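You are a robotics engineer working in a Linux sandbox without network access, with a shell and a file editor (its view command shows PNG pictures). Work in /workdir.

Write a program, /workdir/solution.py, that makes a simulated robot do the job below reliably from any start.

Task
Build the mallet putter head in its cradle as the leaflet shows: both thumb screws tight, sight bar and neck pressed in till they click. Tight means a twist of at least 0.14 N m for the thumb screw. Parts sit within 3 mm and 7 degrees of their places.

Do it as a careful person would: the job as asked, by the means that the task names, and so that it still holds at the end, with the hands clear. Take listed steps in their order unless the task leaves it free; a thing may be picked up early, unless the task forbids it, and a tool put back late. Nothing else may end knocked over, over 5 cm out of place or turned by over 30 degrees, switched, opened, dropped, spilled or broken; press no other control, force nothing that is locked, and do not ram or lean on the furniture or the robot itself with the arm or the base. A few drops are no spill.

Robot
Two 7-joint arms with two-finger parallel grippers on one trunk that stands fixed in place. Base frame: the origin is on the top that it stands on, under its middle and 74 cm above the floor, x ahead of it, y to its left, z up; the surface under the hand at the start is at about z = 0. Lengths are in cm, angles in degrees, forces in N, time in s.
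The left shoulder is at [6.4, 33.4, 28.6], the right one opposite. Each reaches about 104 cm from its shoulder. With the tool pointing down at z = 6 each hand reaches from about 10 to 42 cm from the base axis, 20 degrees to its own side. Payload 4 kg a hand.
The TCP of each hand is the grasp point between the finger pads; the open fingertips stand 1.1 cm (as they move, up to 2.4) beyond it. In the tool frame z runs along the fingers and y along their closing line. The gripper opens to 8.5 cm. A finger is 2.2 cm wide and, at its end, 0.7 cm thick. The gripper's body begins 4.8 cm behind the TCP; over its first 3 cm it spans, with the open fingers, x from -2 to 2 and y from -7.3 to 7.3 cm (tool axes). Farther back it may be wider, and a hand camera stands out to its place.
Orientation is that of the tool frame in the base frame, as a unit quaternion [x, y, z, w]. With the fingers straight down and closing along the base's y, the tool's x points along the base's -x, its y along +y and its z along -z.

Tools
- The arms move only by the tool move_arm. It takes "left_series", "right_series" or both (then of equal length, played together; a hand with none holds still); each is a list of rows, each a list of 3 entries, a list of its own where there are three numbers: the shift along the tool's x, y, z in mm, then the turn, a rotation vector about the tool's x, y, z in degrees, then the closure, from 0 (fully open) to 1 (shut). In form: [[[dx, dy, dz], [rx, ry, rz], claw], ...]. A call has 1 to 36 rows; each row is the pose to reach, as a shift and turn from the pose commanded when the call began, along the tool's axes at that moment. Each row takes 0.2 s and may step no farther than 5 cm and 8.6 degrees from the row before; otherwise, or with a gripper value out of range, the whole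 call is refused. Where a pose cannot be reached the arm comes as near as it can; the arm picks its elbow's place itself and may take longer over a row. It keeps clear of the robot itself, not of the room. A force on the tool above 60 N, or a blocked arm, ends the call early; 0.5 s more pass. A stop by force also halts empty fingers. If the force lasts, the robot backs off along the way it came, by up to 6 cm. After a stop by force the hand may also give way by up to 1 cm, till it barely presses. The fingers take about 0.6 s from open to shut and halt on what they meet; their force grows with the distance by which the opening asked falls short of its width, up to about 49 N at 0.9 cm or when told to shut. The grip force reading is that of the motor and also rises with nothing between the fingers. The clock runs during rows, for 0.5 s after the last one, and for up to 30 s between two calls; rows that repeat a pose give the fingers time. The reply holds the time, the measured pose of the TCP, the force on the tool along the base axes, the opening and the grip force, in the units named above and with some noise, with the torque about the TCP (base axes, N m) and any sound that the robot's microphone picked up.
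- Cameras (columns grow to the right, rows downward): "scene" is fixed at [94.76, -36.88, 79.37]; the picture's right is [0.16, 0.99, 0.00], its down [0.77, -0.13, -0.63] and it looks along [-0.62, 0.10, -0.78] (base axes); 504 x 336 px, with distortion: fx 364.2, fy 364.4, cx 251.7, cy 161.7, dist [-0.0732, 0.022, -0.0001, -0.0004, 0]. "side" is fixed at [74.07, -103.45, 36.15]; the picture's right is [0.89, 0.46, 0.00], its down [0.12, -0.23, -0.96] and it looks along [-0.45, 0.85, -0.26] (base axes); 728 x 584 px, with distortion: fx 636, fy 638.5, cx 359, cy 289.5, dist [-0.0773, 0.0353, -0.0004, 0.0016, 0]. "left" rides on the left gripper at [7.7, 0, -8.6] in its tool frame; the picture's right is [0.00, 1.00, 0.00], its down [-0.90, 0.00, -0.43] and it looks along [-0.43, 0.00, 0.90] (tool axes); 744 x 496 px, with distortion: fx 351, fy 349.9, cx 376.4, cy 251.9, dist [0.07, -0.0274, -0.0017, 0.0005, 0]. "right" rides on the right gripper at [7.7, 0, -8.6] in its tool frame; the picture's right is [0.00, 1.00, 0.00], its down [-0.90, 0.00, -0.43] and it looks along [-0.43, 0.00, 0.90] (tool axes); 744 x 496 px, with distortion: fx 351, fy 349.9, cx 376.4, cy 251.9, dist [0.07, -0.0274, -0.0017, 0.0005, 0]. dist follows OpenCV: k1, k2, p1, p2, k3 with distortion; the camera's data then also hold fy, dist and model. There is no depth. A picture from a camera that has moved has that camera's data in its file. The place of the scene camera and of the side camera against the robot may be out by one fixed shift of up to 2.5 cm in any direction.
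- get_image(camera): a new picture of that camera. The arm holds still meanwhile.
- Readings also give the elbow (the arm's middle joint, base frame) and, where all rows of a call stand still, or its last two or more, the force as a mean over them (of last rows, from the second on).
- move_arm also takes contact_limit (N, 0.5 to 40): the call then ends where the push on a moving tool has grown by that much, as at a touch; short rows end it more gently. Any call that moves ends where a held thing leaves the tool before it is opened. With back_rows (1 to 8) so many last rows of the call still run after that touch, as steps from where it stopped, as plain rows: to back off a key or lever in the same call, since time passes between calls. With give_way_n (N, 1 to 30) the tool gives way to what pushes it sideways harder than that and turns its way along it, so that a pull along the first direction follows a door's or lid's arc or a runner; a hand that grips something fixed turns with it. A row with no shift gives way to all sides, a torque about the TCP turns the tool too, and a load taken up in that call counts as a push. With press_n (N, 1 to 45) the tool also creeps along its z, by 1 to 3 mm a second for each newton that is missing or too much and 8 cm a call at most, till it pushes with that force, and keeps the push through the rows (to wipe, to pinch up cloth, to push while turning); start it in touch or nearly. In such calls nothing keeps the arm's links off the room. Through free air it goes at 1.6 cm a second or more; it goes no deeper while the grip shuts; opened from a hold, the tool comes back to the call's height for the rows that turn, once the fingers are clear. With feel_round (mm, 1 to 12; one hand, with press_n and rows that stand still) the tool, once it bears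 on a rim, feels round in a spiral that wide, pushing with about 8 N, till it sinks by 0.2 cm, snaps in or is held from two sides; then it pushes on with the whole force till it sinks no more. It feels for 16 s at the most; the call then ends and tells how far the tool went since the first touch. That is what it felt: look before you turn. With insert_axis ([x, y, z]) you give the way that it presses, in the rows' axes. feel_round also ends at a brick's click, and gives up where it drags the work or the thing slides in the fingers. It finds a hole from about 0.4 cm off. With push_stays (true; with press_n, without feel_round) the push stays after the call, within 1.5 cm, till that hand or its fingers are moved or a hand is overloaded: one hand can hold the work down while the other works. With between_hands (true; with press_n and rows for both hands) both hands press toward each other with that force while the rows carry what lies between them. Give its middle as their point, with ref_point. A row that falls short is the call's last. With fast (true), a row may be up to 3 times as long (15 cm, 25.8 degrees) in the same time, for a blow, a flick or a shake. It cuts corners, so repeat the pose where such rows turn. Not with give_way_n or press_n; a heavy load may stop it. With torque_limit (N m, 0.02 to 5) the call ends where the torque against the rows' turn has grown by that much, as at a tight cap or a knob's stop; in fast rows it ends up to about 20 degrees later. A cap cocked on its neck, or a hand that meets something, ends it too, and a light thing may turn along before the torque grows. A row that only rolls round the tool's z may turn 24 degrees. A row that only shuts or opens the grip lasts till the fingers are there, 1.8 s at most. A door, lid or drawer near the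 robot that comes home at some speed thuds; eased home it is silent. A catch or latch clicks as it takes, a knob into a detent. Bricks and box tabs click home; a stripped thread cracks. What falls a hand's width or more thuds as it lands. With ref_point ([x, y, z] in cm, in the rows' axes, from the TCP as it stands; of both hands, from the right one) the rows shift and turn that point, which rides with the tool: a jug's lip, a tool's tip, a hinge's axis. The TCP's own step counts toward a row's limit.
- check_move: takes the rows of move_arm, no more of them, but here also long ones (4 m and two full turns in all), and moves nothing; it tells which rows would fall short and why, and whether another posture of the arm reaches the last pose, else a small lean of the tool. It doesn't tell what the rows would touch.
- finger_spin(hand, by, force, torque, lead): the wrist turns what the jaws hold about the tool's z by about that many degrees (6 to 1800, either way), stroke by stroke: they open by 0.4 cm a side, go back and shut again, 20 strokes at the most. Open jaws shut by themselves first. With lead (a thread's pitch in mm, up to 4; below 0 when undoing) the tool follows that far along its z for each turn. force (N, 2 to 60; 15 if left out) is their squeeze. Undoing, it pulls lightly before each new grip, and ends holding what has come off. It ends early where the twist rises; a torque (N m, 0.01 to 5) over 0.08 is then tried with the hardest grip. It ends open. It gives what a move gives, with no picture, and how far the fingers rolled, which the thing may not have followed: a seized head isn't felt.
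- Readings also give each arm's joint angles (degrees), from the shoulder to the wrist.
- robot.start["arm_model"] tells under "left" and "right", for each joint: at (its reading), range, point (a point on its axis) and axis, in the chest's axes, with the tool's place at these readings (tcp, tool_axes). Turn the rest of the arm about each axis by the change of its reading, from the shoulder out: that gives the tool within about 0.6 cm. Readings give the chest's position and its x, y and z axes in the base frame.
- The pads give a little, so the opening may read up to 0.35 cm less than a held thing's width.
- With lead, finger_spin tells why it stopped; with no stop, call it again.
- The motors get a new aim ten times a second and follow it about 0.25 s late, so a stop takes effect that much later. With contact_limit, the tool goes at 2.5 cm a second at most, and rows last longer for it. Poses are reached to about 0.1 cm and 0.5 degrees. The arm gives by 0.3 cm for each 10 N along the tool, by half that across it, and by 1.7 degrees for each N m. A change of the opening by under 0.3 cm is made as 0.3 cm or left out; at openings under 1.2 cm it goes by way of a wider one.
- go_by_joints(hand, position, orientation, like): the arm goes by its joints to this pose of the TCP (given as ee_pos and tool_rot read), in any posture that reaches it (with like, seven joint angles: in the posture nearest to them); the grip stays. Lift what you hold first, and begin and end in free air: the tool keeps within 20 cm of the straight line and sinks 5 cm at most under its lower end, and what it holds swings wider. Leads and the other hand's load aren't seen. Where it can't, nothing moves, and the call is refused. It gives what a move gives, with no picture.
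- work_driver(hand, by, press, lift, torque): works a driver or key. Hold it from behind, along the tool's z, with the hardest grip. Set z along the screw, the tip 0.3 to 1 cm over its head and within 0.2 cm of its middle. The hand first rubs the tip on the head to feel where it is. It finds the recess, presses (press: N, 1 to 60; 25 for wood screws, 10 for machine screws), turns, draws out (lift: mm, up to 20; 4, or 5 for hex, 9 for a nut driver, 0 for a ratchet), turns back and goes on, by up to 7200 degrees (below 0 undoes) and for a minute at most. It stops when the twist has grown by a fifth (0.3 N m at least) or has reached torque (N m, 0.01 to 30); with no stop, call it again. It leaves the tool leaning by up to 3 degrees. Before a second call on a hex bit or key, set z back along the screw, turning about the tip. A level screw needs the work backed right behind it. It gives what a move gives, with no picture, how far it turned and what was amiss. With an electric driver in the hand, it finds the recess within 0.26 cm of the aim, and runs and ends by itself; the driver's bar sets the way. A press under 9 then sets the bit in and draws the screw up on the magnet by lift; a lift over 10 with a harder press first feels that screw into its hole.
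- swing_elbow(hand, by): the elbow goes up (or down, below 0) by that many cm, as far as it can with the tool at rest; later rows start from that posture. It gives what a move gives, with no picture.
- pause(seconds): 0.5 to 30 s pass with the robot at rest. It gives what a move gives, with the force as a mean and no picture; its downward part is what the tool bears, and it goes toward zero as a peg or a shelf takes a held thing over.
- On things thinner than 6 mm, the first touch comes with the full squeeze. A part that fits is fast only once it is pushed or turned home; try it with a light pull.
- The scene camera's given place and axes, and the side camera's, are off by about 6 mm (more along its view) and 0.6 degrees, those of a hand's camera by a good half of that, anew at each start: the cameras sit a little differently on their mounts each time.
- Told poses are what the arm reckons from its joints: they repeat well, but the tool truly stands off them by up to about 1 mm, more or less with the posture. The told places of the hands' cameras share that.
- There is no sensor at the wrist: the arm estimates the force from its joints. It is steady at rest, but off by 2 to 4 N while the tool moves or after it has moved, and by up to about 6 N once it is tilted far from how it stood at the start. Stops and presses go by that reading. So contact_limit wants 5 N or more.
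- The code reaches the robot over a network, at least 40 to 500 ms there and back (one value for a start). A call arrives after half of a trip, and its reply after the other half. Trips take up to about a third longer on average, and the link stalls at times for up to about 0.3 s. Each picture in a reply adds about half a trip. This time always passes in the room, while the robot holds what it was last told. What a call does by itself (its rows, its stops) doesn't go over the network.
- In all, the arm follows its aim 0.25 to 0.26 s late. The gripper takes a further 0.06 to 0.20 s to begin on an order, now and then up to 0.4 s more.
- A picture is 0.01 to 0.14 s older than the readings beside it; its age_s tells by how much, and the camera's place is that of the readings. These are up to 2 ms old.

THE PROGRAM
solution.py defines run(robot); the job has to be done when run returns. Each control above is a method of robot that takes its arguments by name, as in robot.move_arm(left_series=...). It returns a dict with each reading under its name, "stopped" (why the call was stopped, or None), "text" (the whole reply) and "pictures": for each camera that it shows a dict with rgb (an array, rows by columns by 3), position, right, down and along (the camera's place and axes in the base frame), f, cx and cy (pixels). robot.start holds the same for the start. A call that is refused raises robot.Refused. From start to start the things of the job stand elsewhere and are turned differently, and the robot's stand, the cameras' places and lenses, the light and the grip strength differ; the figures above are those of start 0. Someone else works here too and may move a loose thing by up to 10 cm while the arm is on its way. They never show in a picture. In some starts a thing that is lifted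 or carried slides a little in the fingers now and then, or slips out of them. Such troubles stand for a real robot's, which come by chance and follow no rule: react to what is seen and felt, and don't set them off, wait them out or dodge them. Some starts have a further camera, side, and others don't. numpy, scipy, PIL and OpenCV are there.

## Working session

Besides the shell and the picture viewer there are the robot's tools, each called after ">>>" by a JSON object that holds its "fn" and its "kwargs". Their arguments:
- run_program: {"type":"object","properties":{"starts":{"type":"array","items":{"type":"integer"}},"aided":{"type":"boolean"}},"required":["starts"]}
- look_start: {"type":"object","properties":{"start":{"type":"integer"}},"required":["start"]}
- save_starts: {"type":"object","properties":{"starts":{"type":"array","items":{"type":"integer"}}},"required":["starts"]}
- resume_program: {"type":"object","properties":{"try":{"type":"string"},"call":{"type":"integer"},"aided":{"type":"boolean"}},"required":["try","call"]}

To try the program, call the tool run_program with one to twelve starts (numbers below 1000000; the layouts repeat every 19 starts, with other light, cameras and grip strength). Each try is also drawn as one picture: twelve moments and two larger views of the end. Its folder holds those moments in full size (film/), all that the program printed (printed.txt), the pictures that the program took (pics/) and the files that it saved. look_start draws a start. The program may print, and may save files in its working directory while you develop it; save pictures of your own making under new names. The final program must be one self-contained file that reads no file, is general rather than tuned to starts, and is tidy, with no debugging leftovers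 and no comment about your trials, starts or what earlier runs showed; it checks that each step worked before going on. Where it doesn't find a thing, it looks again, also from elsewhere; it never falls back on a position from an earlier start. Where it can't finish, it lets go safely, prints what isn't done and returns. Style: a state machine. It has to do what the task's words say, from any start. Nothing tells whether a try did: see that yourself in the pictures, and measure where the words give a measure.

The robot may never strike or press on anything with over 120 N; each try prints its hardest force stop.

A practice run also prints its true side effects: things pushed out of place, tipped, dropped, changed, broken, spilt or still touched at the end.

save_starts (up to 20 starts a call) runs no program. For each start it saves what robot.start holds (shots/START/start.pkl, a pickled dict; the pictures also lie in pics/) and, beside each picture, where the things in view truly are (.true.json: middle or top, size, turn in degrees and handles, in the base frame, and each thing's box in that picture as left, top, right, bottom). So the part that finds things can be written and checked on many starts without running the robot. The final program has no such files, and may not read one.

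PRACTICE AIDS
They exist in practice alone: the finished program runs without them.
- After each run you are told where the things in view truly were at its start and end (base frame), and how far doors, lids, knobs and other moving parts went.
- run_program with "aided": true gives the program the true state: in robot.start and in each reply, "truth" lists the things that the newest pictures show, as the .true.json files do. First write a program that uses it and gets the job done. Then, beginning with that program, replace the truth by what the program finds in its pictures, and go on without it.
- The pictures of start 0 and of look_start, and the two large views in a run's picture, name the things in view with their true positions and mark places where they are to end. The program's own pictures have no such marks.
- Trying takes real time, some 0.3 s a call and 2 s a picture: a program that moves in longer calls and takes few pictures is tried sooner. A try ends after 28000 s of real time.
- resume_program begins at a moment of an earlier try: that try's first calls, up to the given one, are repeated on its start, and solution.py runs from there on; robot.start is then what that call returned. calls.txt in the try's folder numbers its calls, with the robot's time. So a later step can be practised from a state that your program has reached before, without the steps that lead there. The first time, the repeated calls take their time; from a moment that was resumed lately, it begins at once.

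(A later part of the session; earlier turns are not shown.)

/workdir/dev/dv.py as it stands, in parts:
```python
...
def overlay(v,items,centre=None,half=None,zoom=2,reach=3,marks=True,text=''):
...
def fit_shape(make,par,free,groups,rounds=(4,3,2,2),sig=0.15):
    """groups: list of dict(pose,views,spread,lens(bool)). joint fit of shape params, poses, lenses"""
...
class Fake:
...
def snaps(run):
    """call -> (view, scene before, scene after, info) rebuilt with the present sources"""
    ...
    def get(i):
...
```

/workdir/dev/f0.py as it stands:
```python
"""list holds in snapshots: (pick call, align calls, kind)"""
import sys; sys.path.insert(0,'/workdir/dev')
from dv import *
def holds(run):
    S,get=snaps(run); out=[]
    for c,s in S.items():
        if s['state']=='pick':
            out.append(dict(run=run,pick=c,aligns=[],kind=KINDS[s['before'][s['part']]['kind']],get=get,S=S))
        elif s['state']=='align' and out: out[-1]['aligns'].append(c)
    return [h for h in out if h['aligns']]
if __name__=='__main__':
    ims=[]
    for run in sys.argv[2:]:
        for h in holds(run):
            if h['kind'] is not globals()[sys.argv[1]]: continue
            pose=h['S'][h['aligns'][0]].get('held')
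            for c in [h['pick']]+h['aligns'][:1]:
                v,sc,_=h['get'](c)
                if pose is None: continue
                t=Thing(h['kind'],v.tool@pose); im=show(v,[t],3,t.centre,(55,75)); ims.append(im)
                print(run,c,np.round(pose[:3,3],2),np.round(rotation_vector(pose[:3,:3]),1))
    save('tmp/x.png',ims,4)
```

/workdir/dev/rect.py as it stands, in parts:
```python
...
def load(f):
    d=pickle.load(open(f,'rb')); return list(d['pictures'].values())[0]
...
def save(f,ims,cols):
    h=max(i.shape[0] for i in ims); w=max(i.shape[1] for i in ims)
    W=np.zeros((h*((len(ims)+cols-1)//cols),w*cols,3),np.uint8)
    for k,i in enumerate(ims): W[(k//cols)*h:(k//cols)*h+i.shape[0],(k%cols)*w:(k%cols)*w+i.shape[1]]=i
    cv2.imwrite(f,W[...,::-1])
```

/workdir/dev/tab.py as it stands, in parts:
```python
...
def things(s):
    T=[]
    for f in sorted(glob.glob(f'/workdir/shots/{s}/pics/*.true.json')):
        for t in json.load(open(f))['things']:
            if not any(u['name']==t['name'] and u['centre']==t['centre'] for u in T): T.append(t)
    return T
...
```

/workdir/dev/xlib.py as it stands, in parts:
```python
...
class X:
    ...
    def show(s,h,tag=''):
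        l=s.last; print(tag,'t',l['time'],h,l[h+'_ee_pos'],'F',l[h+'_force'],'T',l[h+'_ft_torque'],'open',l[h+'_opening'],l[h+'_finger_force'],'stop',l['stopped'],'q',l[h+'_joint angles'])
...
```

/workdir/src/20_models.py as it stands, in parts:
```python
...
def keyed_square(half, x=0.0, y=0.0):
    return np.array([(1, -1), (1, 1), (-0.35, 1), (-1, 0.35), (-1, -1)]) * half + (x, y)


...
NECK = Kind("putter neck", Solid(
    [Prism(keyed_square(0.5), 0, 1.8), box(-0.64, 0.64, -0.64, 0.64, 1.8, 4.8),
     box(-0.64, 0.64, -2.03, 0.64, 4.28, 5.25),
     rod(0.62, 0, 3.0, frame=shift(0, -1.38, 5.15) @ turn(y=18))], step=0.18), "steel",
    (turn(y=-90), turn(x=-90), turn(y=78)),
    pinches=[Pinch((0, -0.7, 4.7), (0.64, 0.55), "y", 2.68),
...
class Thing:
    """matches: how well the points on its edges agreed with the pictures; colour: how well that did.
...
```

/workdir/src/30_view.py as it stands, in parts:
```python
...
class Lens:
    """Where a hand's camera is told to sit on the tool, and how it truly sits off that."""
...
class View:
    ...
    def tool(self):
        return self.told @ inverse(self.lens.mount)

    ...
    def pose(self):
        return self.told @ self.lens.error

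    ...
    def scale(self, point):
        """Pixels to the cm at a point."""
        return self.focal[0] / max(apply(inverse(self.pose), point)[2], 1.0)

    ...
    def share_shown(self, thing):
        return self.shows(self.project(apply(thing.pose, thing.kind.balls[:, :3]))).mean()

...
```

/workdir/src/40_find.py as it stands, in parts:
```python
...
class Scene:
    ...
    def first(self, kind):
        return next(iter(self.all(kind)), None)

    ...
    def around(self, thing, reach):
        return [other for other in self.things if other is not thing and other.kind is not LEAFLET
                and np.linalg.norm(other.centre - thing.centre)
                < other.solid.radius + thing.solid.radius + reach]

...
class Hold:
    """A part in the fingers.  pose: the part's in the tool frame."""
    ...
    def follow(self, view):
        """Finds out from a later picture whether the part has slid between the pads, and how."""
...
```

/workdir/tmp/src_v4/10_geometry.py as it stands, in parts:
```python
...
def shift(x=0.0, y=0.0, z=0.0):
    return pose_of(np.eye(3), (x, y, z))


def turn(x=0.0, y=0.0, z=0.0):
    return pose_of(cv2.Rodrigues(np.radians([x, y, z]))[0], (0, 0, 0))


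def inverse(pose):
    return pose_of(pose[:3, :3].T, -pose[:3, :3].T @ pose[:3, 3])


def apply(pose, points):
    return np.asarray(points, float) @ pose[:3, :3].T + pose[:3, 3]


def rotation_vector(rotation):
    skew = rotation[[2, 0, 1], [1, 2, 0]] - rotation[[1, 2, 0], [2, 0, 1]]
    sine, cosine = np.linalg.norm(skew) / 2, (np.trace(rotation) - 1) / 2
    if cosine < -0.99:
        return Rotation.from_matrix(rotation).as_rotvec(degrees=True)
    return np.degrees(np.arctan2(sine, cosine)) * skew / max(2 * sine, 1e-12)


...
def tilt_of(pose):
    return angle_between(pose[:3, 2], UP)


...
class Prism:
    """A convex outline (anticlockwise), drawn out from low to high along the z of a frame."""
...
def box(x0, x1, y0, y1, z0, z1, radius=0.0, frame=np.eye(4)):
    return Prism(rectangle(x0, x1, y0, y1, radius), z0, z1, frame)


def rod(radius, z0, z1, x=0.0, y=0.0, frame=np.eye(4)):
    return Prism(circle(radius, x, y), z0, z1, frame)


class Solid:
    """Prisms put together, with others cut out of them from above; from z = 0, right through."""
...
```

```bash
cd /workdir && export OMP_NUM_THREADS=1 OPENBLAS_NUM_THREADS=1 && sed -n 462,500p runs/012_start24/trace.txt | cut -c1-220; cat > dev/f3.py <<'E'
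import sys; sys.path.insert(0,'/workdir/dev')
from f0 import *
run,c=sys.argv[1],int(sys.argv[2])
h=[h for h in holds(run) if h['pick']==c][0]; kind=h['kind']; pose=h['S'][h['aligns'][0]].get('held')
v0,sc0,_=h['get'](c); v1,_,_=h['get'](h['aligns'][0]); part=sc0.things[h['S'][c]['part']]
hold=Hold(kind,pose,v0,sc0.around(part,0.)); a=hold.pose.copy(); hold.follow(v1); b=hold.pose
ims=[show(v,[Thing(kind,v.tool@p)],3,apply(v.tool@a,kind.solid.centre),(70,100)) for v,p in((v0,a),(v1,a),(v1,b))]
save('tmp/x.png',ims,3)
E
python3 dev/f3.py 012_start24 516
```

```text
   seat sight bar 0.87/0.44 (+0.01 +0.05 -0.09|-0.0 +0.2 -0.5)
>> Done: sight bar pressed in
CHOOSE t=815
LOCATE t=815
   #497 pic
   #502 pic
    putter neck [53.31 -32.67 0.18|y-38.9 t2.2] 0.58/0.72 s17 
PLAN t=832
    right w2.7 seat=True cost 0.9 n1 pick [ 46.  -2.   6.   2.  -1. -37.] place [ 26.  31.   8.  -0.   0. -75.] [28.78 -19.24 1.74|y-44.7 t0.1]
APPROACH t=832
   #509 pic
PICK t=840
   #510 move_arm {'contact_limit': 15} z8.40 F [0.0, -0.6, 1.8] o 4.74  
   #511 move_arm {'contact_limit': 10} z6.29 F [1.3, -0.7, 1.0] o 4.74  
   #516 pic
CARRY t=850
ALIGN t=853
   #521 pic
   follow n80 firm 0.55 slid 0.55 (-0.00 +0.00 -0.00|+0.0 +0.0 +0.0)
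   fit anchor cradle 0.73 (+0.06 -0.04 -0.08|-0.0 -0.0 -0.2)
   fit anchor mallet body 0.71 (+0.00 +0.01 -0.00|-0.0 -0.0 -0.1)
    place z 7.81
LOWER t=853
   #522 move_arm {'contact_limit': 10} z9.82 F [0.3, -0.2, 1.6] o 2.72  
   #526 move_arm {'contact_limit': 8} z8.49 F [-0.1, -0.1, 2.9] o 2.72 STOP stopped in row 9 (right hand): the force on the tool changed by as much as was asked; the commanded pose now lies on the row's line, as far alon
   #527 move_arm {'press_n': 12, 'feel_round': 3} z7.68 F [1.5, -0.3, 4.2] o 2.69 STOP the right tool went since the first touch: [-0.27, 0.24, -0.81] stopped in row 3 (right hand): it sank and bears again, or is held fr
RELEASE t=869
CHECK t=872
   #532 pic
   fit anchor cradle 0.70 (+0.02 -0.02 +0.15|-0.0 +0.0 -0.1)
   fit anchor mallet body 0.69 (+0.00 +0.01 +0.00|-0.0 -0.0 -0.2)
   seat putter neck 0.45/0.63 (-0.03 -0.01 +0.02|-0.1 -0.1 -0.1)
   seat putter neck 0.43/0.61 (+0.00 -0.00 -0.00|-0.1 +0.0 +0.1)
   #537 pic
   fit anchor cradle 0.64 (-0.03 -0.01 -0.04|-0.0 +0.0 +0.1)
   fit anchor mallet body 0.64 (+0.03 +0.01 +0.00|+0.0 +0.0 -0.2)
   seat putter neck 0.62/0.84 (-0.02 +0.06 -0.00|+0.1 +0.1 -0.6)
   seat putter neck 0.52/0.81 (+0.03 +0.06 +0.01|-0.0 -0.0 -0.6)
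FASTEN t=880
```

View /workdir/tmp/x.png

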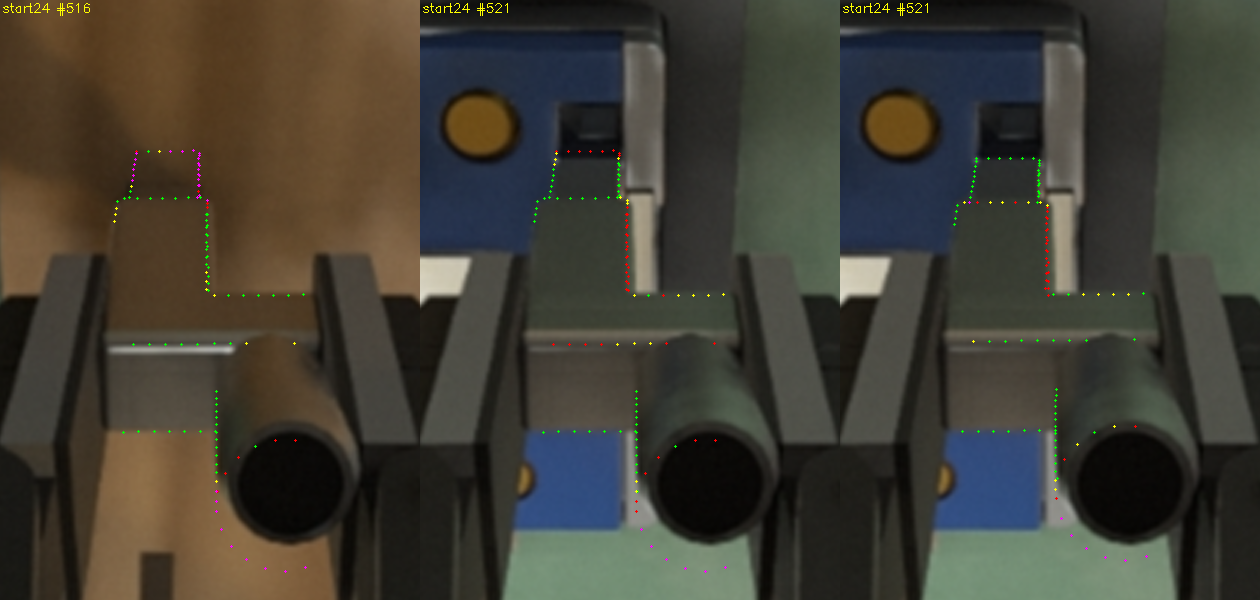

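```bash
cd /workdir && for s in 22 27 30; do echo == $s; awk '/Done: sight bar/{f=1} f' runs/012_start$s/trace.txt | grep -v "pic$\|^CHOOSE\|^CARRY\|^PICK\|^APPROACH\|limit': 15\|^PLAN\|^LOCATE\|fit anchor cradle" | cut -c1-190 | sed 's/stopped in row.*//; s/move_arm //' ; done; cat dev/m_all.py | head -60
```

```text
== 22
>> Done: sight bar pressed in
    putter neck [9.59 -11.08 0.64|y131.8 t90.0] 0.66/0.90 s18 
    left w1.3 seat=False cost 14.5 n3 pick [ 47. -86.   3.   0.  -0. -16.] place [ 45. -80.   3.   0.   0. 125.] [11.49 -13.79 0.64|y-135.0 t90.0]
   #467 {'contact_limit': 10} z2.58 F [-0.2, 1.1, -0.2] o 3.27  
ALIGN t=748
   follow n104 firm 0.64 slid 0.64 (-0.00 -0.00 +0.00|+0.0 +0.0 +0.0)
    place z 2.60
LOWER t=748
   #480 {'contact_limit': 10} z3.10 F [-0.7, 1.6, -0.2] o 1.41  
   #484 {'contact_limit': 8} z2.61 F [0.7, 0.7, 2.8] o 1.41  
RELEASE t=753
    putter neck [11.46 -13.84 0.64|y167.2 t90.0] 0.57/0.89 s18 
    left w2.7 seat=False cost 9.3 n2 pick [ 37. -58.   3. -29.  -7. 103.] place [ 59. -52.   5. -45. -40. -49.] [36.25 -42.08 0.15|y79.1 t0.0]
   #496 {'contact_limit': 10} z2.76 F [2.1, 0.5, -1.7] o 4.71  
ALIGN t=780
   follow n93 firm 0.56 slid 0.57 (-0.00 +0.00 +0.00|+0.0 +0.0 +0.0)
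    place z 5.46
LOWER t=780
   #509 {'contact_limit': 10} z7.04 F [0.2, -0.9, -4.6] o 2.74  
   #513 {'contact_limit': 8} z5.45 F [-1.9, -0.5, 1.0] o 2.74  
RELEASE t=787
   #522 swing_elbow {'hand': 'right', 'by': 30} z14.21 F [2.5, -0.9, 1.1] o 8.51  
    putter neck [36.25 -42.25 0.17|y78.5 t5.8] 0.58/0.79 s17 
    right w2.7 seat=True cost 0.6 n1 pick [ 36. -16.   6.  -1.   6. -85.] place [28. 43.  8. -0. -0. 47.] [26.83 -14.12 1.81|y-89.7 t0.0]
   #537 {'contact_limit': 10} z6.26 F [1.6, 1.8, 0.6] o 4.71  
ALIGN t=832
   follow n88 firm 0.71 slid 0.74 (-0.00 +0.00 -0.00|+0.0 +0.0 +0.0)
   fit anchor mallet body 0.76 (-0.01 -0.00 +0.00|-0.0 +0.0 -0.1)
    place z 7.93
LOWER t=832
   #550 {'contact_limit': 10} z9.96 F [1.5, 0.6, -2.5] o 2.74  
   #554 {'contact_limit': 8} z9.54 F [0.7, 0.8, -0.4] o 2.74 STOP 
ALIGN t=839
   follow n88 firm 0.67 slid 0.69 (-0.00 +0.00 -0.00|+0.0 +0.0 +0.0)
   fit anchor mallet body 0.75 (-0.01 -0.00 +0.00|-0.0 +0.0 -0.1)
    place z 7.99
LOWER t=839
   #557 {'contact_limit': 10} z9.99 F [1.6, 1.3, -1.7] o 2.74  
   #561 {'contact_limit': 8} z7.90 F [1.9, 0.0, -1.5] o 2.74  
RELEASE t=845
CHECK t=848
   fit anchor mallet body 0.76 (-0.01 -0.01 -0.00|-0.0 +0.0 -0.1)
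   seat putter neck 0.61/0.83 (+0.04 +0.07 +0.01|+0.0 -0.1 -0.5)
   seat putter neck 0.50/0.85 (-0.01 +0.07 -0.02|+0.0 +0.1 -0.5)
FASTEN t=849
   fit anchor mallet body 0.67 (-0.01 +0.00 +0.00|-0.0 -0.0 +0.0)
    target z 9.23
PRESS t=853
   #570 {'contact_limit': 10} z9.98 F [-0.8, -0.4, -0.5] o 0.0  
   #574 {'contact_limit': 8} z9.46 F [0.2, -0.4, 5.0] o 0.0  
   #575 {'press_n': 45} z9.31 F [-4.3, -4.5, 44.5] o 0.0  heard: snap
CHECK t=864
   fit anchor mallet body 0.67 (-0.01 +0.01 +0.00|-0.0 -0.0 -0.1)
   seat putter neck 0.66/0.80 (+0.05 -0.00 -0.02|-0.1 -0.1 -0.1)
   seat putter neck 0.62/0.79 (+0.05 +0.01 -0.02|+0.1 +0.1 +0.3)
>> Done: neck pressed in
FINISH t=866
>> The putter head is built.
== 27
>> Done: sight bar pressed in
    putter neck [42.95 -31.82 0.64|y-39.7 t90.0] 0.67/0.88 s18 
    left w2.7 seat=False cost 9.7 n2 pick [ 56. -42.   3. -39. -23. 121.] place [ 56. -61.   6. -22. -39. -30.] [32.05 -39.76 0.15|y89.1 t0.0]
   #803 {'contact_limit': 10} z2.64 F [0.3, 2.0, -2.1] o 4.72  
ALIGN t=1464
   follow n89 firm 0.65 slid 0.70 (-0.00 -0.00 +0.00|+0.0 +0.0 +0.0)
    place z 5.89
LOWER t=1464
   #816 {'contact_limit': 10} z7.48 F [0.8, 1.1, -1.2] o 2.67  
   #820 {'contact_limit': 8} z5.79 F [0.9, 1.4, -0.3] o 2.67  
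RELEASE t=1472
    putter neck [32.07 -39.64 0.19|y89.3 t6.3] 0.51/0.80 s17 
    right w2.7 seat=True cost 0.6 n1 pick [ 32. -12.   6.  -1.   6. -78.] place [28. 43.  8.  0.  0. 47.] [26.79 -14.04 1.79|y-89.7 t0.1]
   #843 {'contact_limit': 10} z6.21 F [-0.6, 0.3, 0.0] o 4.72  
ALIGN t=1521
   follow n101 firm 0.62 slid 0.65 (+0.00 +0.00 +0.00|+0.0 +0.0 +0.0)
   fit anchor mallet body 0.61 (-0.01 -0.00 +0.00|+0.0 -0.0 -0.0)
    place z 7.88
LOWER t=1521
   #856 {'contact_limit': 10} z9.83 F [-2.2, -1.0, -0.4] o 2.73  
   #860 {'contact_limit': 8} z7.89 F [-1.6, -0.5, -0.5] o 2.73  
RELEASE t=1529
CHECK t=1532
   fit anchor mallet body 0.64 (-0.03 +0.00 -0.00|+0.0 -0.0 -0.1)
   seat putter neck 0.62/0.84 (-0.03 +0.05 -0.05|-0.0 -0.1 -0.2)
   seat putter neck 0.44/0.83 (+0.03 +0.05 +0.01|-0.0 -0.0 -0.3)
FASTEN t=1533
   fit anchor mallet body 0.69 (-0.01 -0.01 +0.00|-0.0 +0.0 -0.2)
    target z 9.17
PRESS t=1538
   #869 {'contact_limit': 10} z9.91 F [-0.6, -1.1, 0.6] o 0.0  
   #873 {'contact_limit': 8} z9.44 F [-0.7, -1.4, 2.2] o 0.0 STOP 
   #874 {'press_n': 45} z9.29 F [-4.9, -7.0, 44.6] o 0.0  heard: snap
CHECK t=1551
   fit anchor mallet body 0.69 (-0.01 -0.01 -0.00|+0.0 +0.0 -0.0)
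   seat putter neck 0.70/0.84 (-0.02 -0.01 -0.02|-0.3 -0.1 -0.3)
   seat putter neck 0.67/0.80 (-0.01 +0.03 -0.01|+0.1 +0.1 +0.2)
>> Done: neck pressed in
FINISH t=1553
>> The putter head is built.
== 30
>> Done: sight bar pressed in
    putter neck [43.00 -54.40 0.63|y-31.7 t90.0] 0.54/0.91 s18 
    left w1.2 seat=False cost 10.9 n2 pick [  67.  -75.    3.   19.  -41. -155.] place [ 65. -58.   8.  16. -42.  21.] [58.69 -37.71 0.16|y142.6 t0.0]
   #478 {'contact_limit': 10} z2.62 F [0.5, 0.8, 4.3] o 3.24  
ALIGN t=872
   follow n21 firm 0.69 slid 0.77 (-0.02 +0.00 -0.02|+0.0 -0.4 -0.0)
    place z 8.12
LOWER t=872
   #491 {'contact_limit': 10} z9.63 F [1.0, 1.6, 2.9] o 1.27  
   #495 {'contact_limit': 8} z8.18 F [0.9, 1.3, 4.8] o 1.27  
RELEASE t=880
   #507 swing_elbow {'hand': 'right', 'by': 30} z14.11 F [-0.6, -0.3, 0.7] o 8.52  
    putter neck [58.56 -37.61 0.17|y143.8 t6.2] 0.52/0.75 s18 
    right w2.7 seat=True cost 0.2 n1 pick [ 56.  -2.   6.  -4.   5. -34.] place [ 30.  12.   8.   0.   0. 124.] [35.96 -26.28 1.68|y-44.6 t0.2]
   #517 {'contact_limit': 10} z6.23 F [-1.3, -1.0, 0.6] o 4.73  
ALIGN t=929
   follow n86 firm 0.65 slid 0.65 (+0.00 -0.00 -0.00|+0.0 +0.0 +0.0)
   fit anchor mallet body 0.68 (+0.00 +0.00 -0.00|+0.0 +0.0 +0.1)
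    place z 7.81
LOWER t=929
   #530 {'contact_limit': 10} z9.82 F [-1.3, -0.3, 0.2] o 2.71  
   #534 {'contact_limit': 8} z9.53 F [-2.3, -0.1, 1.0] o 2.71 STOP 
ALIGN t=937
   follow n86 firm 0.65 slid 0.66 (+0.00 -0.00 -0.00|+0.0 +0.0 +0.0)
   fit anchor mallet body 0.70 (-0.00 +0.00 -0.00|+0.0 -0.0 +0.0)
    place z 7.81
LOWER t=937
   #537 {'contact_limit': 10} z9.85 F [-0.4, 0.4, 0.3] o 2.71  
   #541 {'contact_limit': 8} z9.51 F [-0.7, 0.0, 0.5] o 2.71 STOP 
   #542 {'press_n': 12, 'feel_round': 3} z7.81 F [-2.4, 0.5, 1.5] o 2.71 STOP the right tool went since the first touch: [0.2, -0.07, -1.73] 
RELEASE t=950
CHECK t=953
   fit anchor mallet body 0.70 (+0.01 +0.00 -0.00|+0.0 -0.0 +0.2)
   seat putter neck 0.57/0.80 (+0.06 +0.05 +0.02|-0.1 +0.0 -0.3)
   seat putter neck 0.57/0.82 (+0.01 +0.05 -0.02|-0.1 +0.1 -0.3)
FASTEN t=954
   fit anchor mallet body 0.64 (-0.01 +0.00 -0.00|+0.0 -0.0 +0.2)
    target z 9.17
PRESS t=959
   #551 {'contact_limit': 10} z9.93 F [-0.9, 0.1, -1.5] o 0.0  
   #555 {'contact_limit': 8} z9.41 F [-1.1, -0.9, 4.0] o 0.0  
   #556 {'press_n': 45} z9.26 F [-9.3, -3.0, 43.1] o 0.0  heard: snap
CHECK t=972
   fit anchor mallet body 0.65 (-0.01 -0.00 -0.00|+0.0 -0.0 +0.3)
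   seat putter neck 0.59/0.68 (+0.04 +0.01 -0.05|-0.2 -0.1 -0.2)
   seat putter neck 0.51/0.64 (+0.04 +0.04 -0.02|+0.3 +0.2 +0.6)
>> Done: neck pressed in
FINISH t=974
>> The putter head is built.
import sys; sys.path.insert(0,'/workdir/dev')
from dv import *
ST=0.2371
def body(half,front,back,waist,power,deck,top,lipy,sb,sx,sy,ox,sz):
    add=[Prism(dee(half,lipy,waist,back,power),0,deck),box(-half,half,front,lipy,0,top,.2)]
    cut=[box(-sx,sx,sy,sb,sz,deck),box(-sx,sx,sy,lipy,deck,top),box(-ox,ox,front,sy,sz,top),box(-1.2,1.2,-1.9,2.7,.4,deck,0.3),box(3.45,4.55,-4.25,-3.15,.4,deck)]
    for s in (-1,1): cut+=[rod(.95,.4,deck,s*4.1,-1.8),rod(.95,.4,deck,s*3.1,2.8),rod(.325,.5,deck,s*3.3,.5)]
    return Solid(add,cut,ST)
def crown(half,front,back,waist,power,t,r,hr,cx,c0,c1,n0,n1,ny):
    cut=[box(-cx,cx,c0,c1,0,t,.15),box(n0,n1,front,ny,0,t)]
    for s in (-1,1): cut+=[rod(r,0,t,s*4.1,-1.8),rod(r,0,t,s*3.1,2.8),rod(hr,0,t,s*3.3,.5)]
    return Solid([Prism(dee(half,front,waist,back,power),0,t)],cut,ST)
def cradle(hx,y0,y1,rad,top,half,front,back,waist,power,floor,t0,t1,ty0,ty1,tz,br,bx,by,bz):
    add=[box(-hx,hx,y0,y1,0,top,rad),box(t0,t1,ty0,ty1,0,tz),box(-t1,-t0,ty0,ty1,0,tz),rod(br,tz,bz,bx,by),rod(br,tz,bz,-bx,by)]
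    return Solid(add,[Prism(dee(half,front,waist,back,power),floor,top)],ST)
def V(pat,l): return [loadview(f,l) for f in sorted(glob.glob('runs/'+pat+'.pkl'))]
FL=[1,1,.03,.03,.03,3]
if __name__=='__main__':
    l1,l6,r5=Lens(),Lens(),Lens()
    par=dict(half=5.6,front=-5.1,back=5.1,waist=-1.25,power=2.79,deck=1.8,top=2.6,lipy=-4.42,sb=-4.35,sx=2.77,sy=-4.98,ox=2.41,sz=.45)
    G=[dict(pose=flat(30.68,15.43,0,-96.5),views=V('005_start1/body*',l1),spread=FL,lens=1,z=0),
       dict(pose=flat(27.55,9.93,0,-168),views=V('007_start6/body*',l6),spread=FL,lens=1,z=0)]
    S=body(**par)
    for g in G: g['pose'],sc=fit_edges(S,g['pose'],g['views'],g['spread'],(12,9,6,4,3),lens=g['views'][0].lens)
    par,S=fit_shape(body,par,[k for k in par if k not in('deck',)],G,(4,3,3,2,2,2))
    for g in G: print(P(g['pose']),L(g['views'][0].lens))
    ims=[overlay(v,[(S,g['pose'])],apply(g['pose'],[0,-4.7,1.5]),(95,70),4) for g,ks in zip(G,((1,5),(3,))) for v in [g['views'][k] for k in ks]]
    par=dict(half=5.6,front=-4.35,back=5.1,waist=-1.25,power=2.79,t=.8,r=.76,hr=.41,cx=1.52,c0=-2.2,c1=3.05,n0=3.4,n1=4.6,ny=-3.1)
    g=dict(pose=flat(37.8,38.7,0,-127)@shift(y=-.38),views=V('005_start1/crown*',l1),spread=FL,lens=0,z=0)
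    g['pose'],sc=fit_edges(crown(**par),g['pose'],g['views'],[1,1,.1,.1,.1,3],(12,9,6,4,3)); g['spread']=[1,1,.1,.1,.1,3]
    par,S=fit_shape(crown,par,list(par),[g],(4,3,3,2,2,2)); print(P(g['pose']),sc)
    ims.append(overlay(g['views'][0],[(S,g['pose'])],g['pose'][:3,3],(165,130),2.3))
    par=dict(hx=7.2,y0=-6.7,y1=6.7,rad=.8,top=1.6,half=5.66,front=-5.16,back=5.16,waist=-1.25,power=2.79,floor=.8,t0=7.2,t1=9.0,ty0=-1.1,ty1=1.1,tz=.3,br=.45,bx=8.1,by=0,bz=.6)
    G=[dict(pose=flat(32.5,-8.0,0,-90),views=V('007_start6/cradle*',l6),spread=FL,lens=0,z=0),dict(pose=flat(31,-16,0,-45),views=V('007_start5/cradle*',r5),spread=FL,lens=1,z=0)]
    S=cradle(**par)
    for g,(x,y,a) in zip(G,((31,-9,-90),(31,-16,-45))):
        best=max((fit_edges(S,flat(x+dx,y+dy,0,a),g['views'][:2],FL,(20,12,8,4,3)) for dx in (-2,0,2) for dy in (-2,0,2)),key=lambda r:r[1])
        g['pose'],sc=fit_edges(S,best[0],g['views'],FL,(8,6,4,3),lens=g['views'][0].lens if g['lens'] else None); print(P(g['pose']),sc)
    par,S=fit_shape(cradle,par,[k for k in par if k not in('t0','y0')],G,(5,4,3,3,2,2,2))
    for g in G: print(P(g['pose']),L(g['views'][0].lens)); ims.append(overlay(g['views'][1],[(S,g['pose'])],g['pose'][:3,3],(165,130),2.3))
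    pickle.dump({'1l':l1.error,'6l':l6.error,'5r':r5.error},open('tmp/lens.pk','wb'))
    save('tmp/a.png',ims,2)
```

```bash
cd /workdir && export OMP_NUM_THREADS=1 OPENBLAS_NUM_THREADS=1 && cat > dev/n0.py <<'E'
import sys; sys.path.insert(0,'/workdir/dev')
from dv import *
def neck_views(runs=('012_start22','012_start24','012_start26','011_start27','010_start30','010_start23','009_start23')):
    out=[]
    for run in runs:
        S,get=snaps(run); log=None
        for c,s in S.items():
            ts=[d for d in s['after'] if d['kind']=='putter neck']
            if not ts: continue
            d=ts[0]
            if s['state'] in('pick','align') and s['part'] is not None and s['before'][s['part']]['kind']=='putter neck':
                nxt=[k for k in S if k>=c and S[k]['state']=='align']
                if not nxt or S[nxt[0]].get('held') is None: continue
                v,_,sc=get(c); out.append((v,v.tool@S[nxt[0]]['held'],'held',sc)); continue
            eye=(s['reading']@s['mount'])[:3,3]
            if np.linalg.norm(eye-d['pose'][:3,3])>27: continue
            v,_,sc=get(c); t=sc.first(NECK)
            if v.share_shown(t)>.8 and v.scale(t.centre)>15: out.append((v,t.pose,'seat' if t.seated else 'lie' if tilt_of(t.pose)>45 else 'stand',sc))
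    return out
if __name__=='__main__':
    L=neck_views(); print(len(L),[(v.name[5:],w) for v,p,w,_ in L])
    ims=[]
    for v,p,w,_ in L:
        c=apply(p,NECK.solid.centre); h=int(v.scale(c)*4.3); ims.append(show(v,[],110/h,c,h))
    save('tmp/x.png',[i[:218,:218] for i in ims],7)
E
python3 dev/n0.py
```

```text
47 [('22 #104', 'lie'), ('22 #180', 'lie'), ('22 #187', 'lie'), ('22 #460', 'lie'), ('22 #465', 'lie'), ('22 #472', 'held'), ('22 #479', 'held'), ('22 #489', 'lie'), ('22 #494', 'lie'), ('22 #501', 'held'), ('22 #508', 'held'), ('22 #523', 'stand'), ('22 #528', 'stand'), ('22 #535', 'stand'), ('22 #542', 'held'), ('22 #549', 'held'), ('22 #556', 'held'), ('22 #566', 'seat'), ('22 #580', 'seat'), ('24 #56', 'stand'), ('24 #69', 'stand'), ('24 #74', 'stand'), ('24 #132', 'stand'), ('24 #497', 'stand'), ('24 #502', 'stand'), ('24 #509', 'stand'), ('24 #516', 'held'), ('24 #521', 'held'), ('24 #532', 'stand'), ('24 #537', 'seat'), ('24 #551', 'seat'), ('26 #43', 'lie'), ('27 #62', 'lie'), ('27 #66', 'lie'), ('27 #73', 'lie'), ('30 #56', 'lie'), ('30 #60', 'lie'), ('30 #317', 'lie'), ('30 #320', 'lie'), ('30 #322', 'lie'), ('30 #331', 'held'), ('30 #340', 'lie'), ('30 #342', 'lie'), ('30 #351', 'held'), ('30 #360', 'seat'), ('23 #46', 'lie'), ('23 #47', 'lie')]
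```

View /workdir/tmp/x.png

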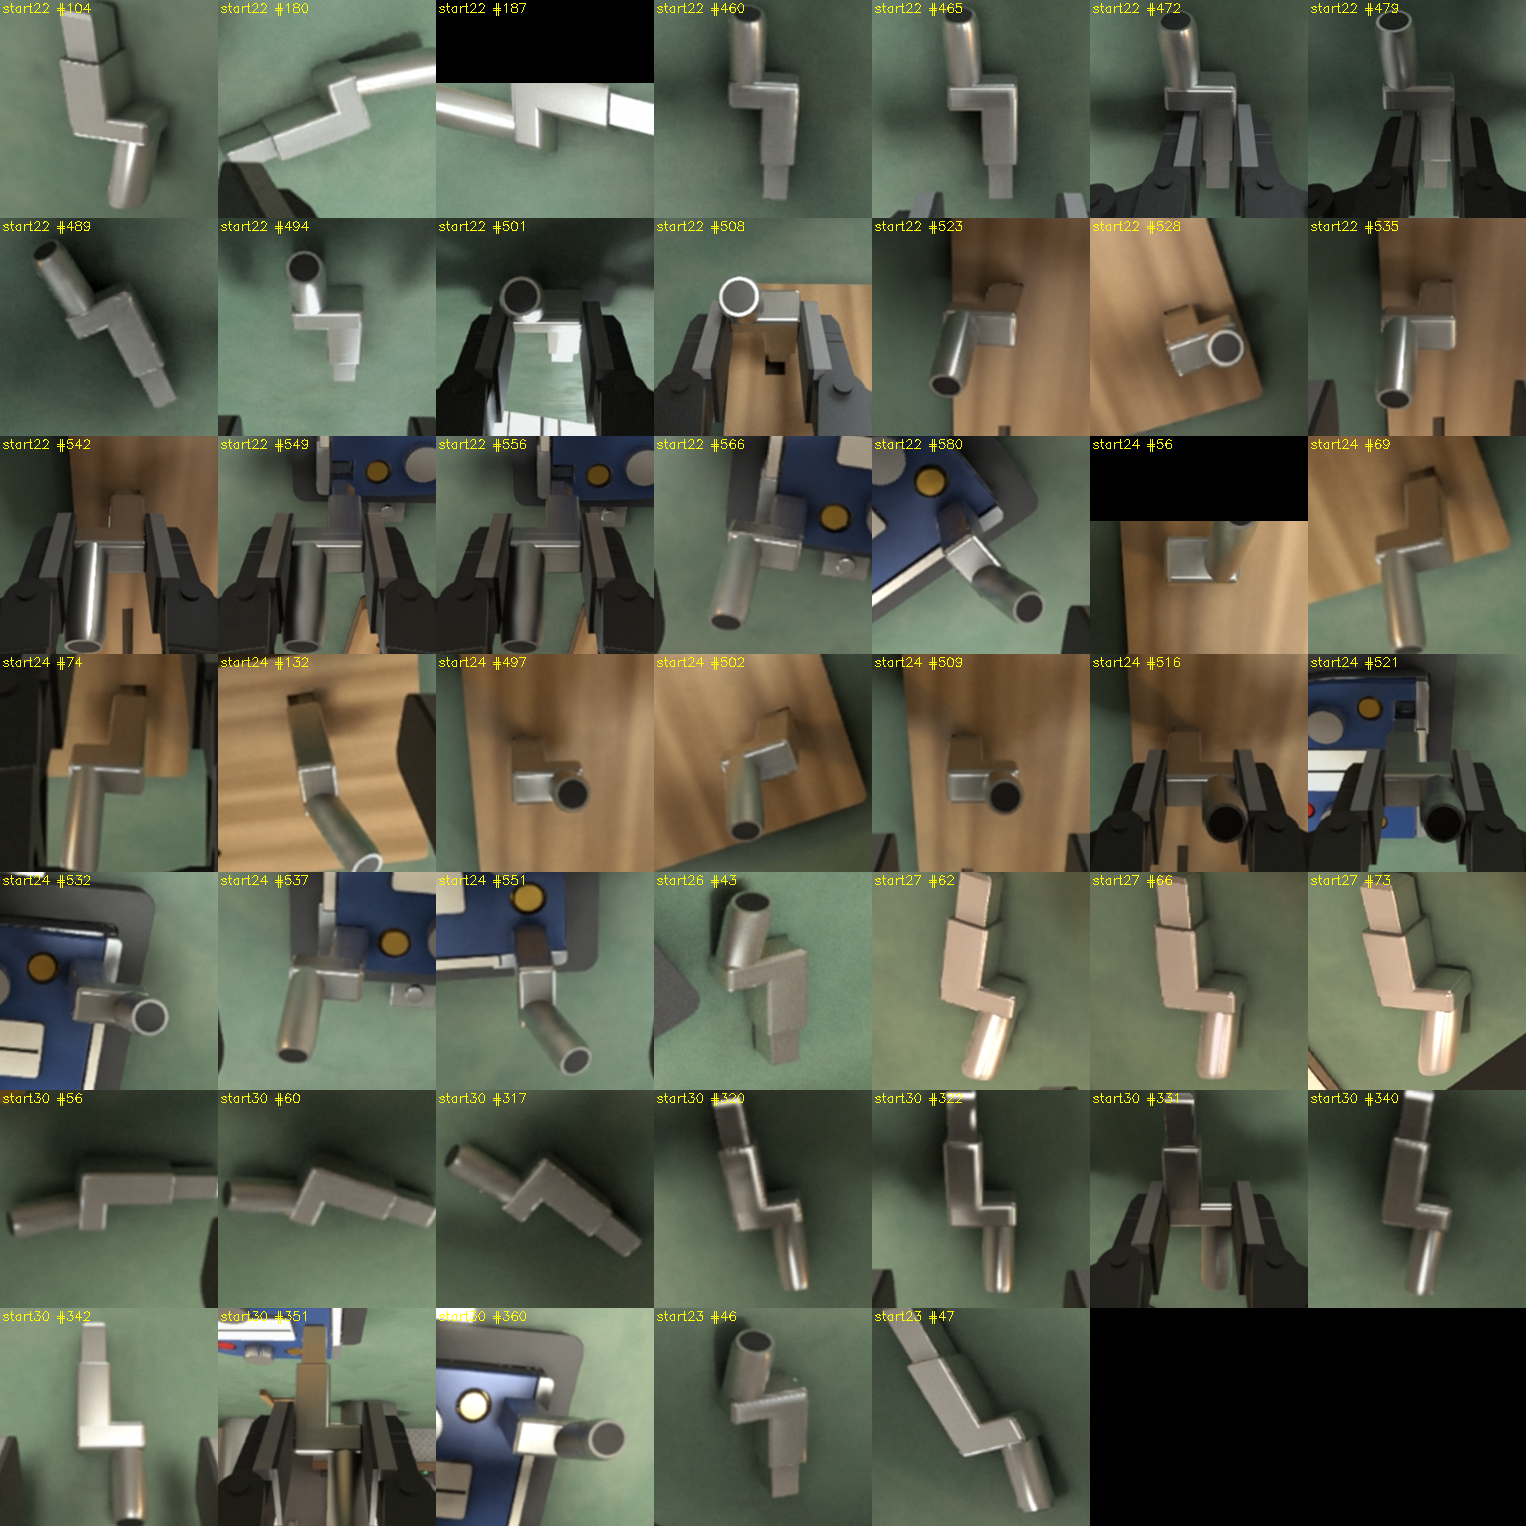

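```bash
cd /workdir && export OMP_NUM_THREADS=1 OPENBLAS_NUM_THREADS=1 && cat > dev/n1.py <<'E'
import sys; sys.path.insert(0,'/workdir/dev')
from n0 import *
def neck(sh,sl,px,py,y0,z0,z1,hr,hx,hy,hl,ha,br):
    f=shift(hx,hy,5.0)@turn(y=ha*20)
    return Solid([Prism(keyed_square(sh),0,sl),box(-px,px,-py,py,sl,4.8),box(-px,px,y0,py,z0,z1),rod(hr,0,hl,frame=f)],[rod(br,hl-.03,hl,frame=f)],step=.1771)
L=[x for x in neck_views() if not(x[2]=='held' and x[0].name[5:7] in('30',))]
G=[]
for v,p,w,sc in L:
    lens=Lens(); lens.mount,lens.error=v.lens.mount,v.lens.error.copy(); v.lens=lens
    sp={'lie':[.3,.3,.06,1,1,3],'stand':[.3,.3,.05,4,4,4],'seat':[.04,.04,.08,.4,.4,.6],'held':[.1,.1,.1,2,2,2]}[w]
    G.append(dict(pose=p,views=[v],spread=sp,others=[t for t in sc.around(Thing(NECK,p),.5) if t.kind is not NECK and w!='held'],w=w,p0=p))
par=dict(sh=.5,sl=1.8,px=.65,py=.65,y0=-2.03,z0=4.28,z1=5.25,hr=.62,hx=-.05,hy=-1.38,hl=3.15,ha=.9,br=.45)
for rounds in((6,5,4),(3,3,2,2)):
    par,S=fit_shape(neck,par,list(par),G,rounds,sig=.1)
for w in('lie','stand','seat','held'):
    d=np.array([np.r_[(inverse(g['p0'])@g['pose'])[:3,3],rotation_vector((inverse(g['p0'])@g['pose'])[:3,:3])] for g in G if g['w']==w]); print(w,len(d),np.median(d,0),d.std(0))
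    if w in('held','seat'): print(d.round(2))
ims=[]
for g in G[1::3]:
    v=g['views'][0]; c=apply(g['pose'],S.centre); h=int(v.scale(c)*4.6); ims.append(overlay(v,[(S,g['pose'])],c,h,190/h)[:378,:378])
save('tmp/x.png',ims[:12],4)
print({(r,tuple(u['size'])) for r in ('012_start22','012_start24') for v,_,w,_ in L if w=='seat' for u in v.truth if u['name']=='putter neck'})
E
time python3 dev/n1.py
```

```text
median |gap| 0.56 {'sh': '0.496(0.002)', 'sl': '1.776(0.007)', 'px': '0.641(0.002)', 'py': '0.667(0.002)', 'y0': '-1.956(0.005)', 'z0': '4.236(0.008)', 'z1': '5.219(0.008)', 'hr': '0.599(0.002)', 'hx': '-0.092(0.010)', 'hy': '-1.320(0.004)', 'hl': '3.106(0.011)', 'ha': '1.011(0.009)', 'br': '0.460(0.002)'}
param px changes sampling
param py changes sampling
median |gap| 0.41 {'sh': '0.496(0.002)', 'sl': '1.776(0.008)', 'px': '0.638(0.003)', 'py': '0.673(0.002)', 'y0': '-1.955(0.006)', 'z0': '4.224(0.010)', 'z1': '5.219(0.009)', 'hr': '0.606(0.002)', 'hx': '-0.101(0.011)', 'hy': '-1.317(0.005)', 'hl': '3.107(0.011)', 'ha': '1.024(0.010)', 'br': '0.459(0.002)'}
lie 20 [ 0.026  0.019  0.04   0.711 -0.48  -0.353] [0.12  0.081 0.084 0.66  0.995 1.428]
stand 11 [-0.049 -0.038  0.007  1.03   0.495 -0.854] [0.149 0.107 0.11  1.304 1.347 1.923]
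seat 5 [-0.027  0.023  0.027  0.175  0.17  -0.484] [0.086 0.038 0.089 0.263 0.503 0.583]
[[-0.03  0.02 -0.03 -0.1   0.69 -0.72]
 [ 0.04 -0.05  0.05 -0.2  -0.17 -0.48]
 [-0.16  0.06 -0.02  0.27  0.81 -1.55]
 [-0.03  0.05  0.03  0.53  0.17  0.09]
 [ 0.1   0.02  0.22  0.17 -0.52 -0.05]]
held 9 [ 0.003 -0.008  0.159  0.311 -0.543 -0.127] [0.074 0.042 0.123 0.448 0.45  0.714]
[[ 0.04  0.01  0.05  0.31 -0.06 -0.13]
 [ 0.02 -0.    0.02  0.39 -0.64  0.69]
 [ 0.04  0.    0.16  0.59  0.06  0.59]
 [-0.02 -0.05 -0.05  0.62 -0.5   1.76]
 [-0.1  -0.01  0.28  0.31 -0.7  -0.29]
 [-0.09 -0.08  0.23 -0.47 -0.54 -0.56]
 [-0.1  -0.09  0.25 -0.56 -0.63 -0.5 ]
 [ 0.    0.04 -0.02  0.8  -0.65  0.53]
 [ 0.13 -0.04  0.25 -0.01  0.72 -0.3 ]]
{('012_start22', (2.2, 2.7, 8.2)), ('012_start24', (2.2, 2.7, 8.2))}
real	0m4.583s
user	0m4.148s
sys	0m0.392s
```

View /workdir/tmp/x.png

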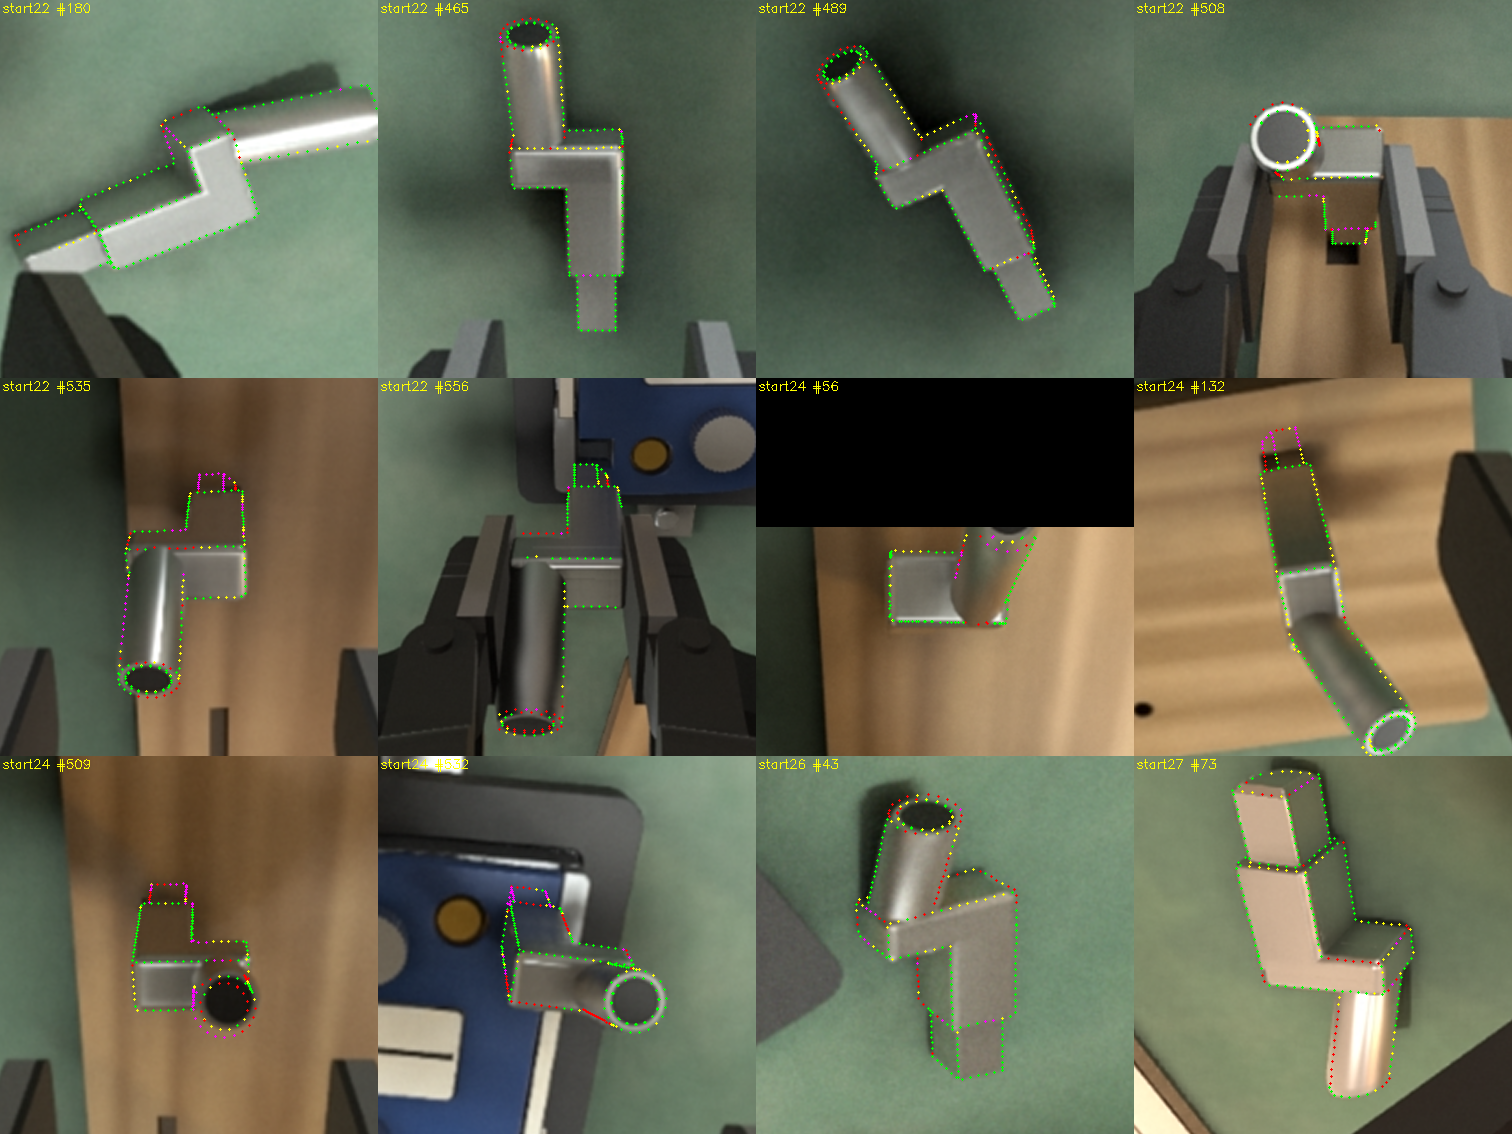

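```bash
cd /workdir && python3 - <<'E'
import json,glob,collections
for s in range(19):
    T={}
    for f in glob.glob(f'shots/{s}/pics/*.true.json'):
        d=json.load(open(f)); d=d['things'] if isinstance(d,dict) and 'things' in d else d
        for u in d:
            if 'centre' in u: T[(u['name'],tuple(u['centre']))]=u
    print(s,' | '.join('%s z%.1f t%s %s'%(n.split()[0][:5],c[2],u.get('tilt'),u['size'] if n=='putter neck' and s<2 else '') for (n,c),u in sorted(T.items()) if n in('putter neck','face insert','sight bar','thumb screw') ))
E
```

```text
0 face z1.3 t0  | putte z1.1 t90 [2.2, 2.7, 8.2] | sight z0.5 t0  | thumb z1.0 t0  | thumb z1.0 t90 
1 face z1.3 t0  | putte z1.1 t90 [2.2, 2.7, 8.2] | sight z0.5 t0  | thumb z1.0 t0  | thumb z1.0 t0 
2 face z1.3 t0  | putte z1.1 t90  | sight z2.1 t0  | thumb z1.0 t0  | thumb z1.0 t0 
3 face z1.3 t0  | putte z1.1 t90  | sight z1.4 t28  | thumb z0.8 t57  | thumb z1.0 t0 
4 face z1.3 t0  | putte z1.1 t90  | sight z0.5 t0  | thumb z1.0 t0  | thumb z1.0 t0 
5 face z1.3 t0  | putte z4.3 t3  | sight z0.5 t0  | thumb z1.0 t0  | thumb z1.0 t180 
6 face z1.3 t0  | putte z1.1 t90  | sight z0.5 t0  | thumb z1.0 t0  | thumb z1.0 t0 
7 face z1.3 t0  | putte z1.1 t90  | sight z0.5 t0  | thumb z1.0 t0  | thumb z1.0 t0 
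8 face z1.3 t0  | putte z1.1 t90  | sight z0.5 t0  | thumb z1.0 t0  | thumb z1.0 t180 
9 face z1.3 t0  | putte z1.1 t90  | sight z1.9 t0  | thumb z1.0 t0  | thumb z1.0 t0 
10 face z1.3 t0  | putte z1.1 t90  | sight z0.5 t0  | thumb z1.0 t0  | thumb z1.0 t0 
11 face z1.3 t0  | putte z1.1 t90  | sight z0.5 t0  | thumb z1.0 t0  | thumb z1.0 t0 
12 face z1.3 t0  | putte z1.1 t90  | sight z2.1 t0  | thumb z1.0 t0  | thumb z1.0 t0 
13 face z1.3 t0  | putte z1.1 t90  | sight z0.5 t0  | thumb z1.0 t0  | thumb z1.0 t0 
14 face z1.3 t0  | putte z1.1 t90  | sight z1.0 t11  | thumb z1.0 t0  | thumb z1.0 t0 
15 face z1.3 t0  | putte z1.1 t90  | sight z2.1 t0  | thumb z1.0 t0  | thumb z1.0 t0 
16 face z1.3 t0  | putte z1.1 t90  | sight z2.1 t0  | thumb z1.0 t0  | thumb z1.0 t0 
17 face z1.3 t0  | putte z1.1 t90  | sight z0.5 t0  | thumb z1.0 t0  | thumb z1.0 t0 
18 face z1.3 t0  | putte z1.1 t90  | sight z0.5 t0  | thumb z1.0 t0  | thumb z1.0 t0 
```

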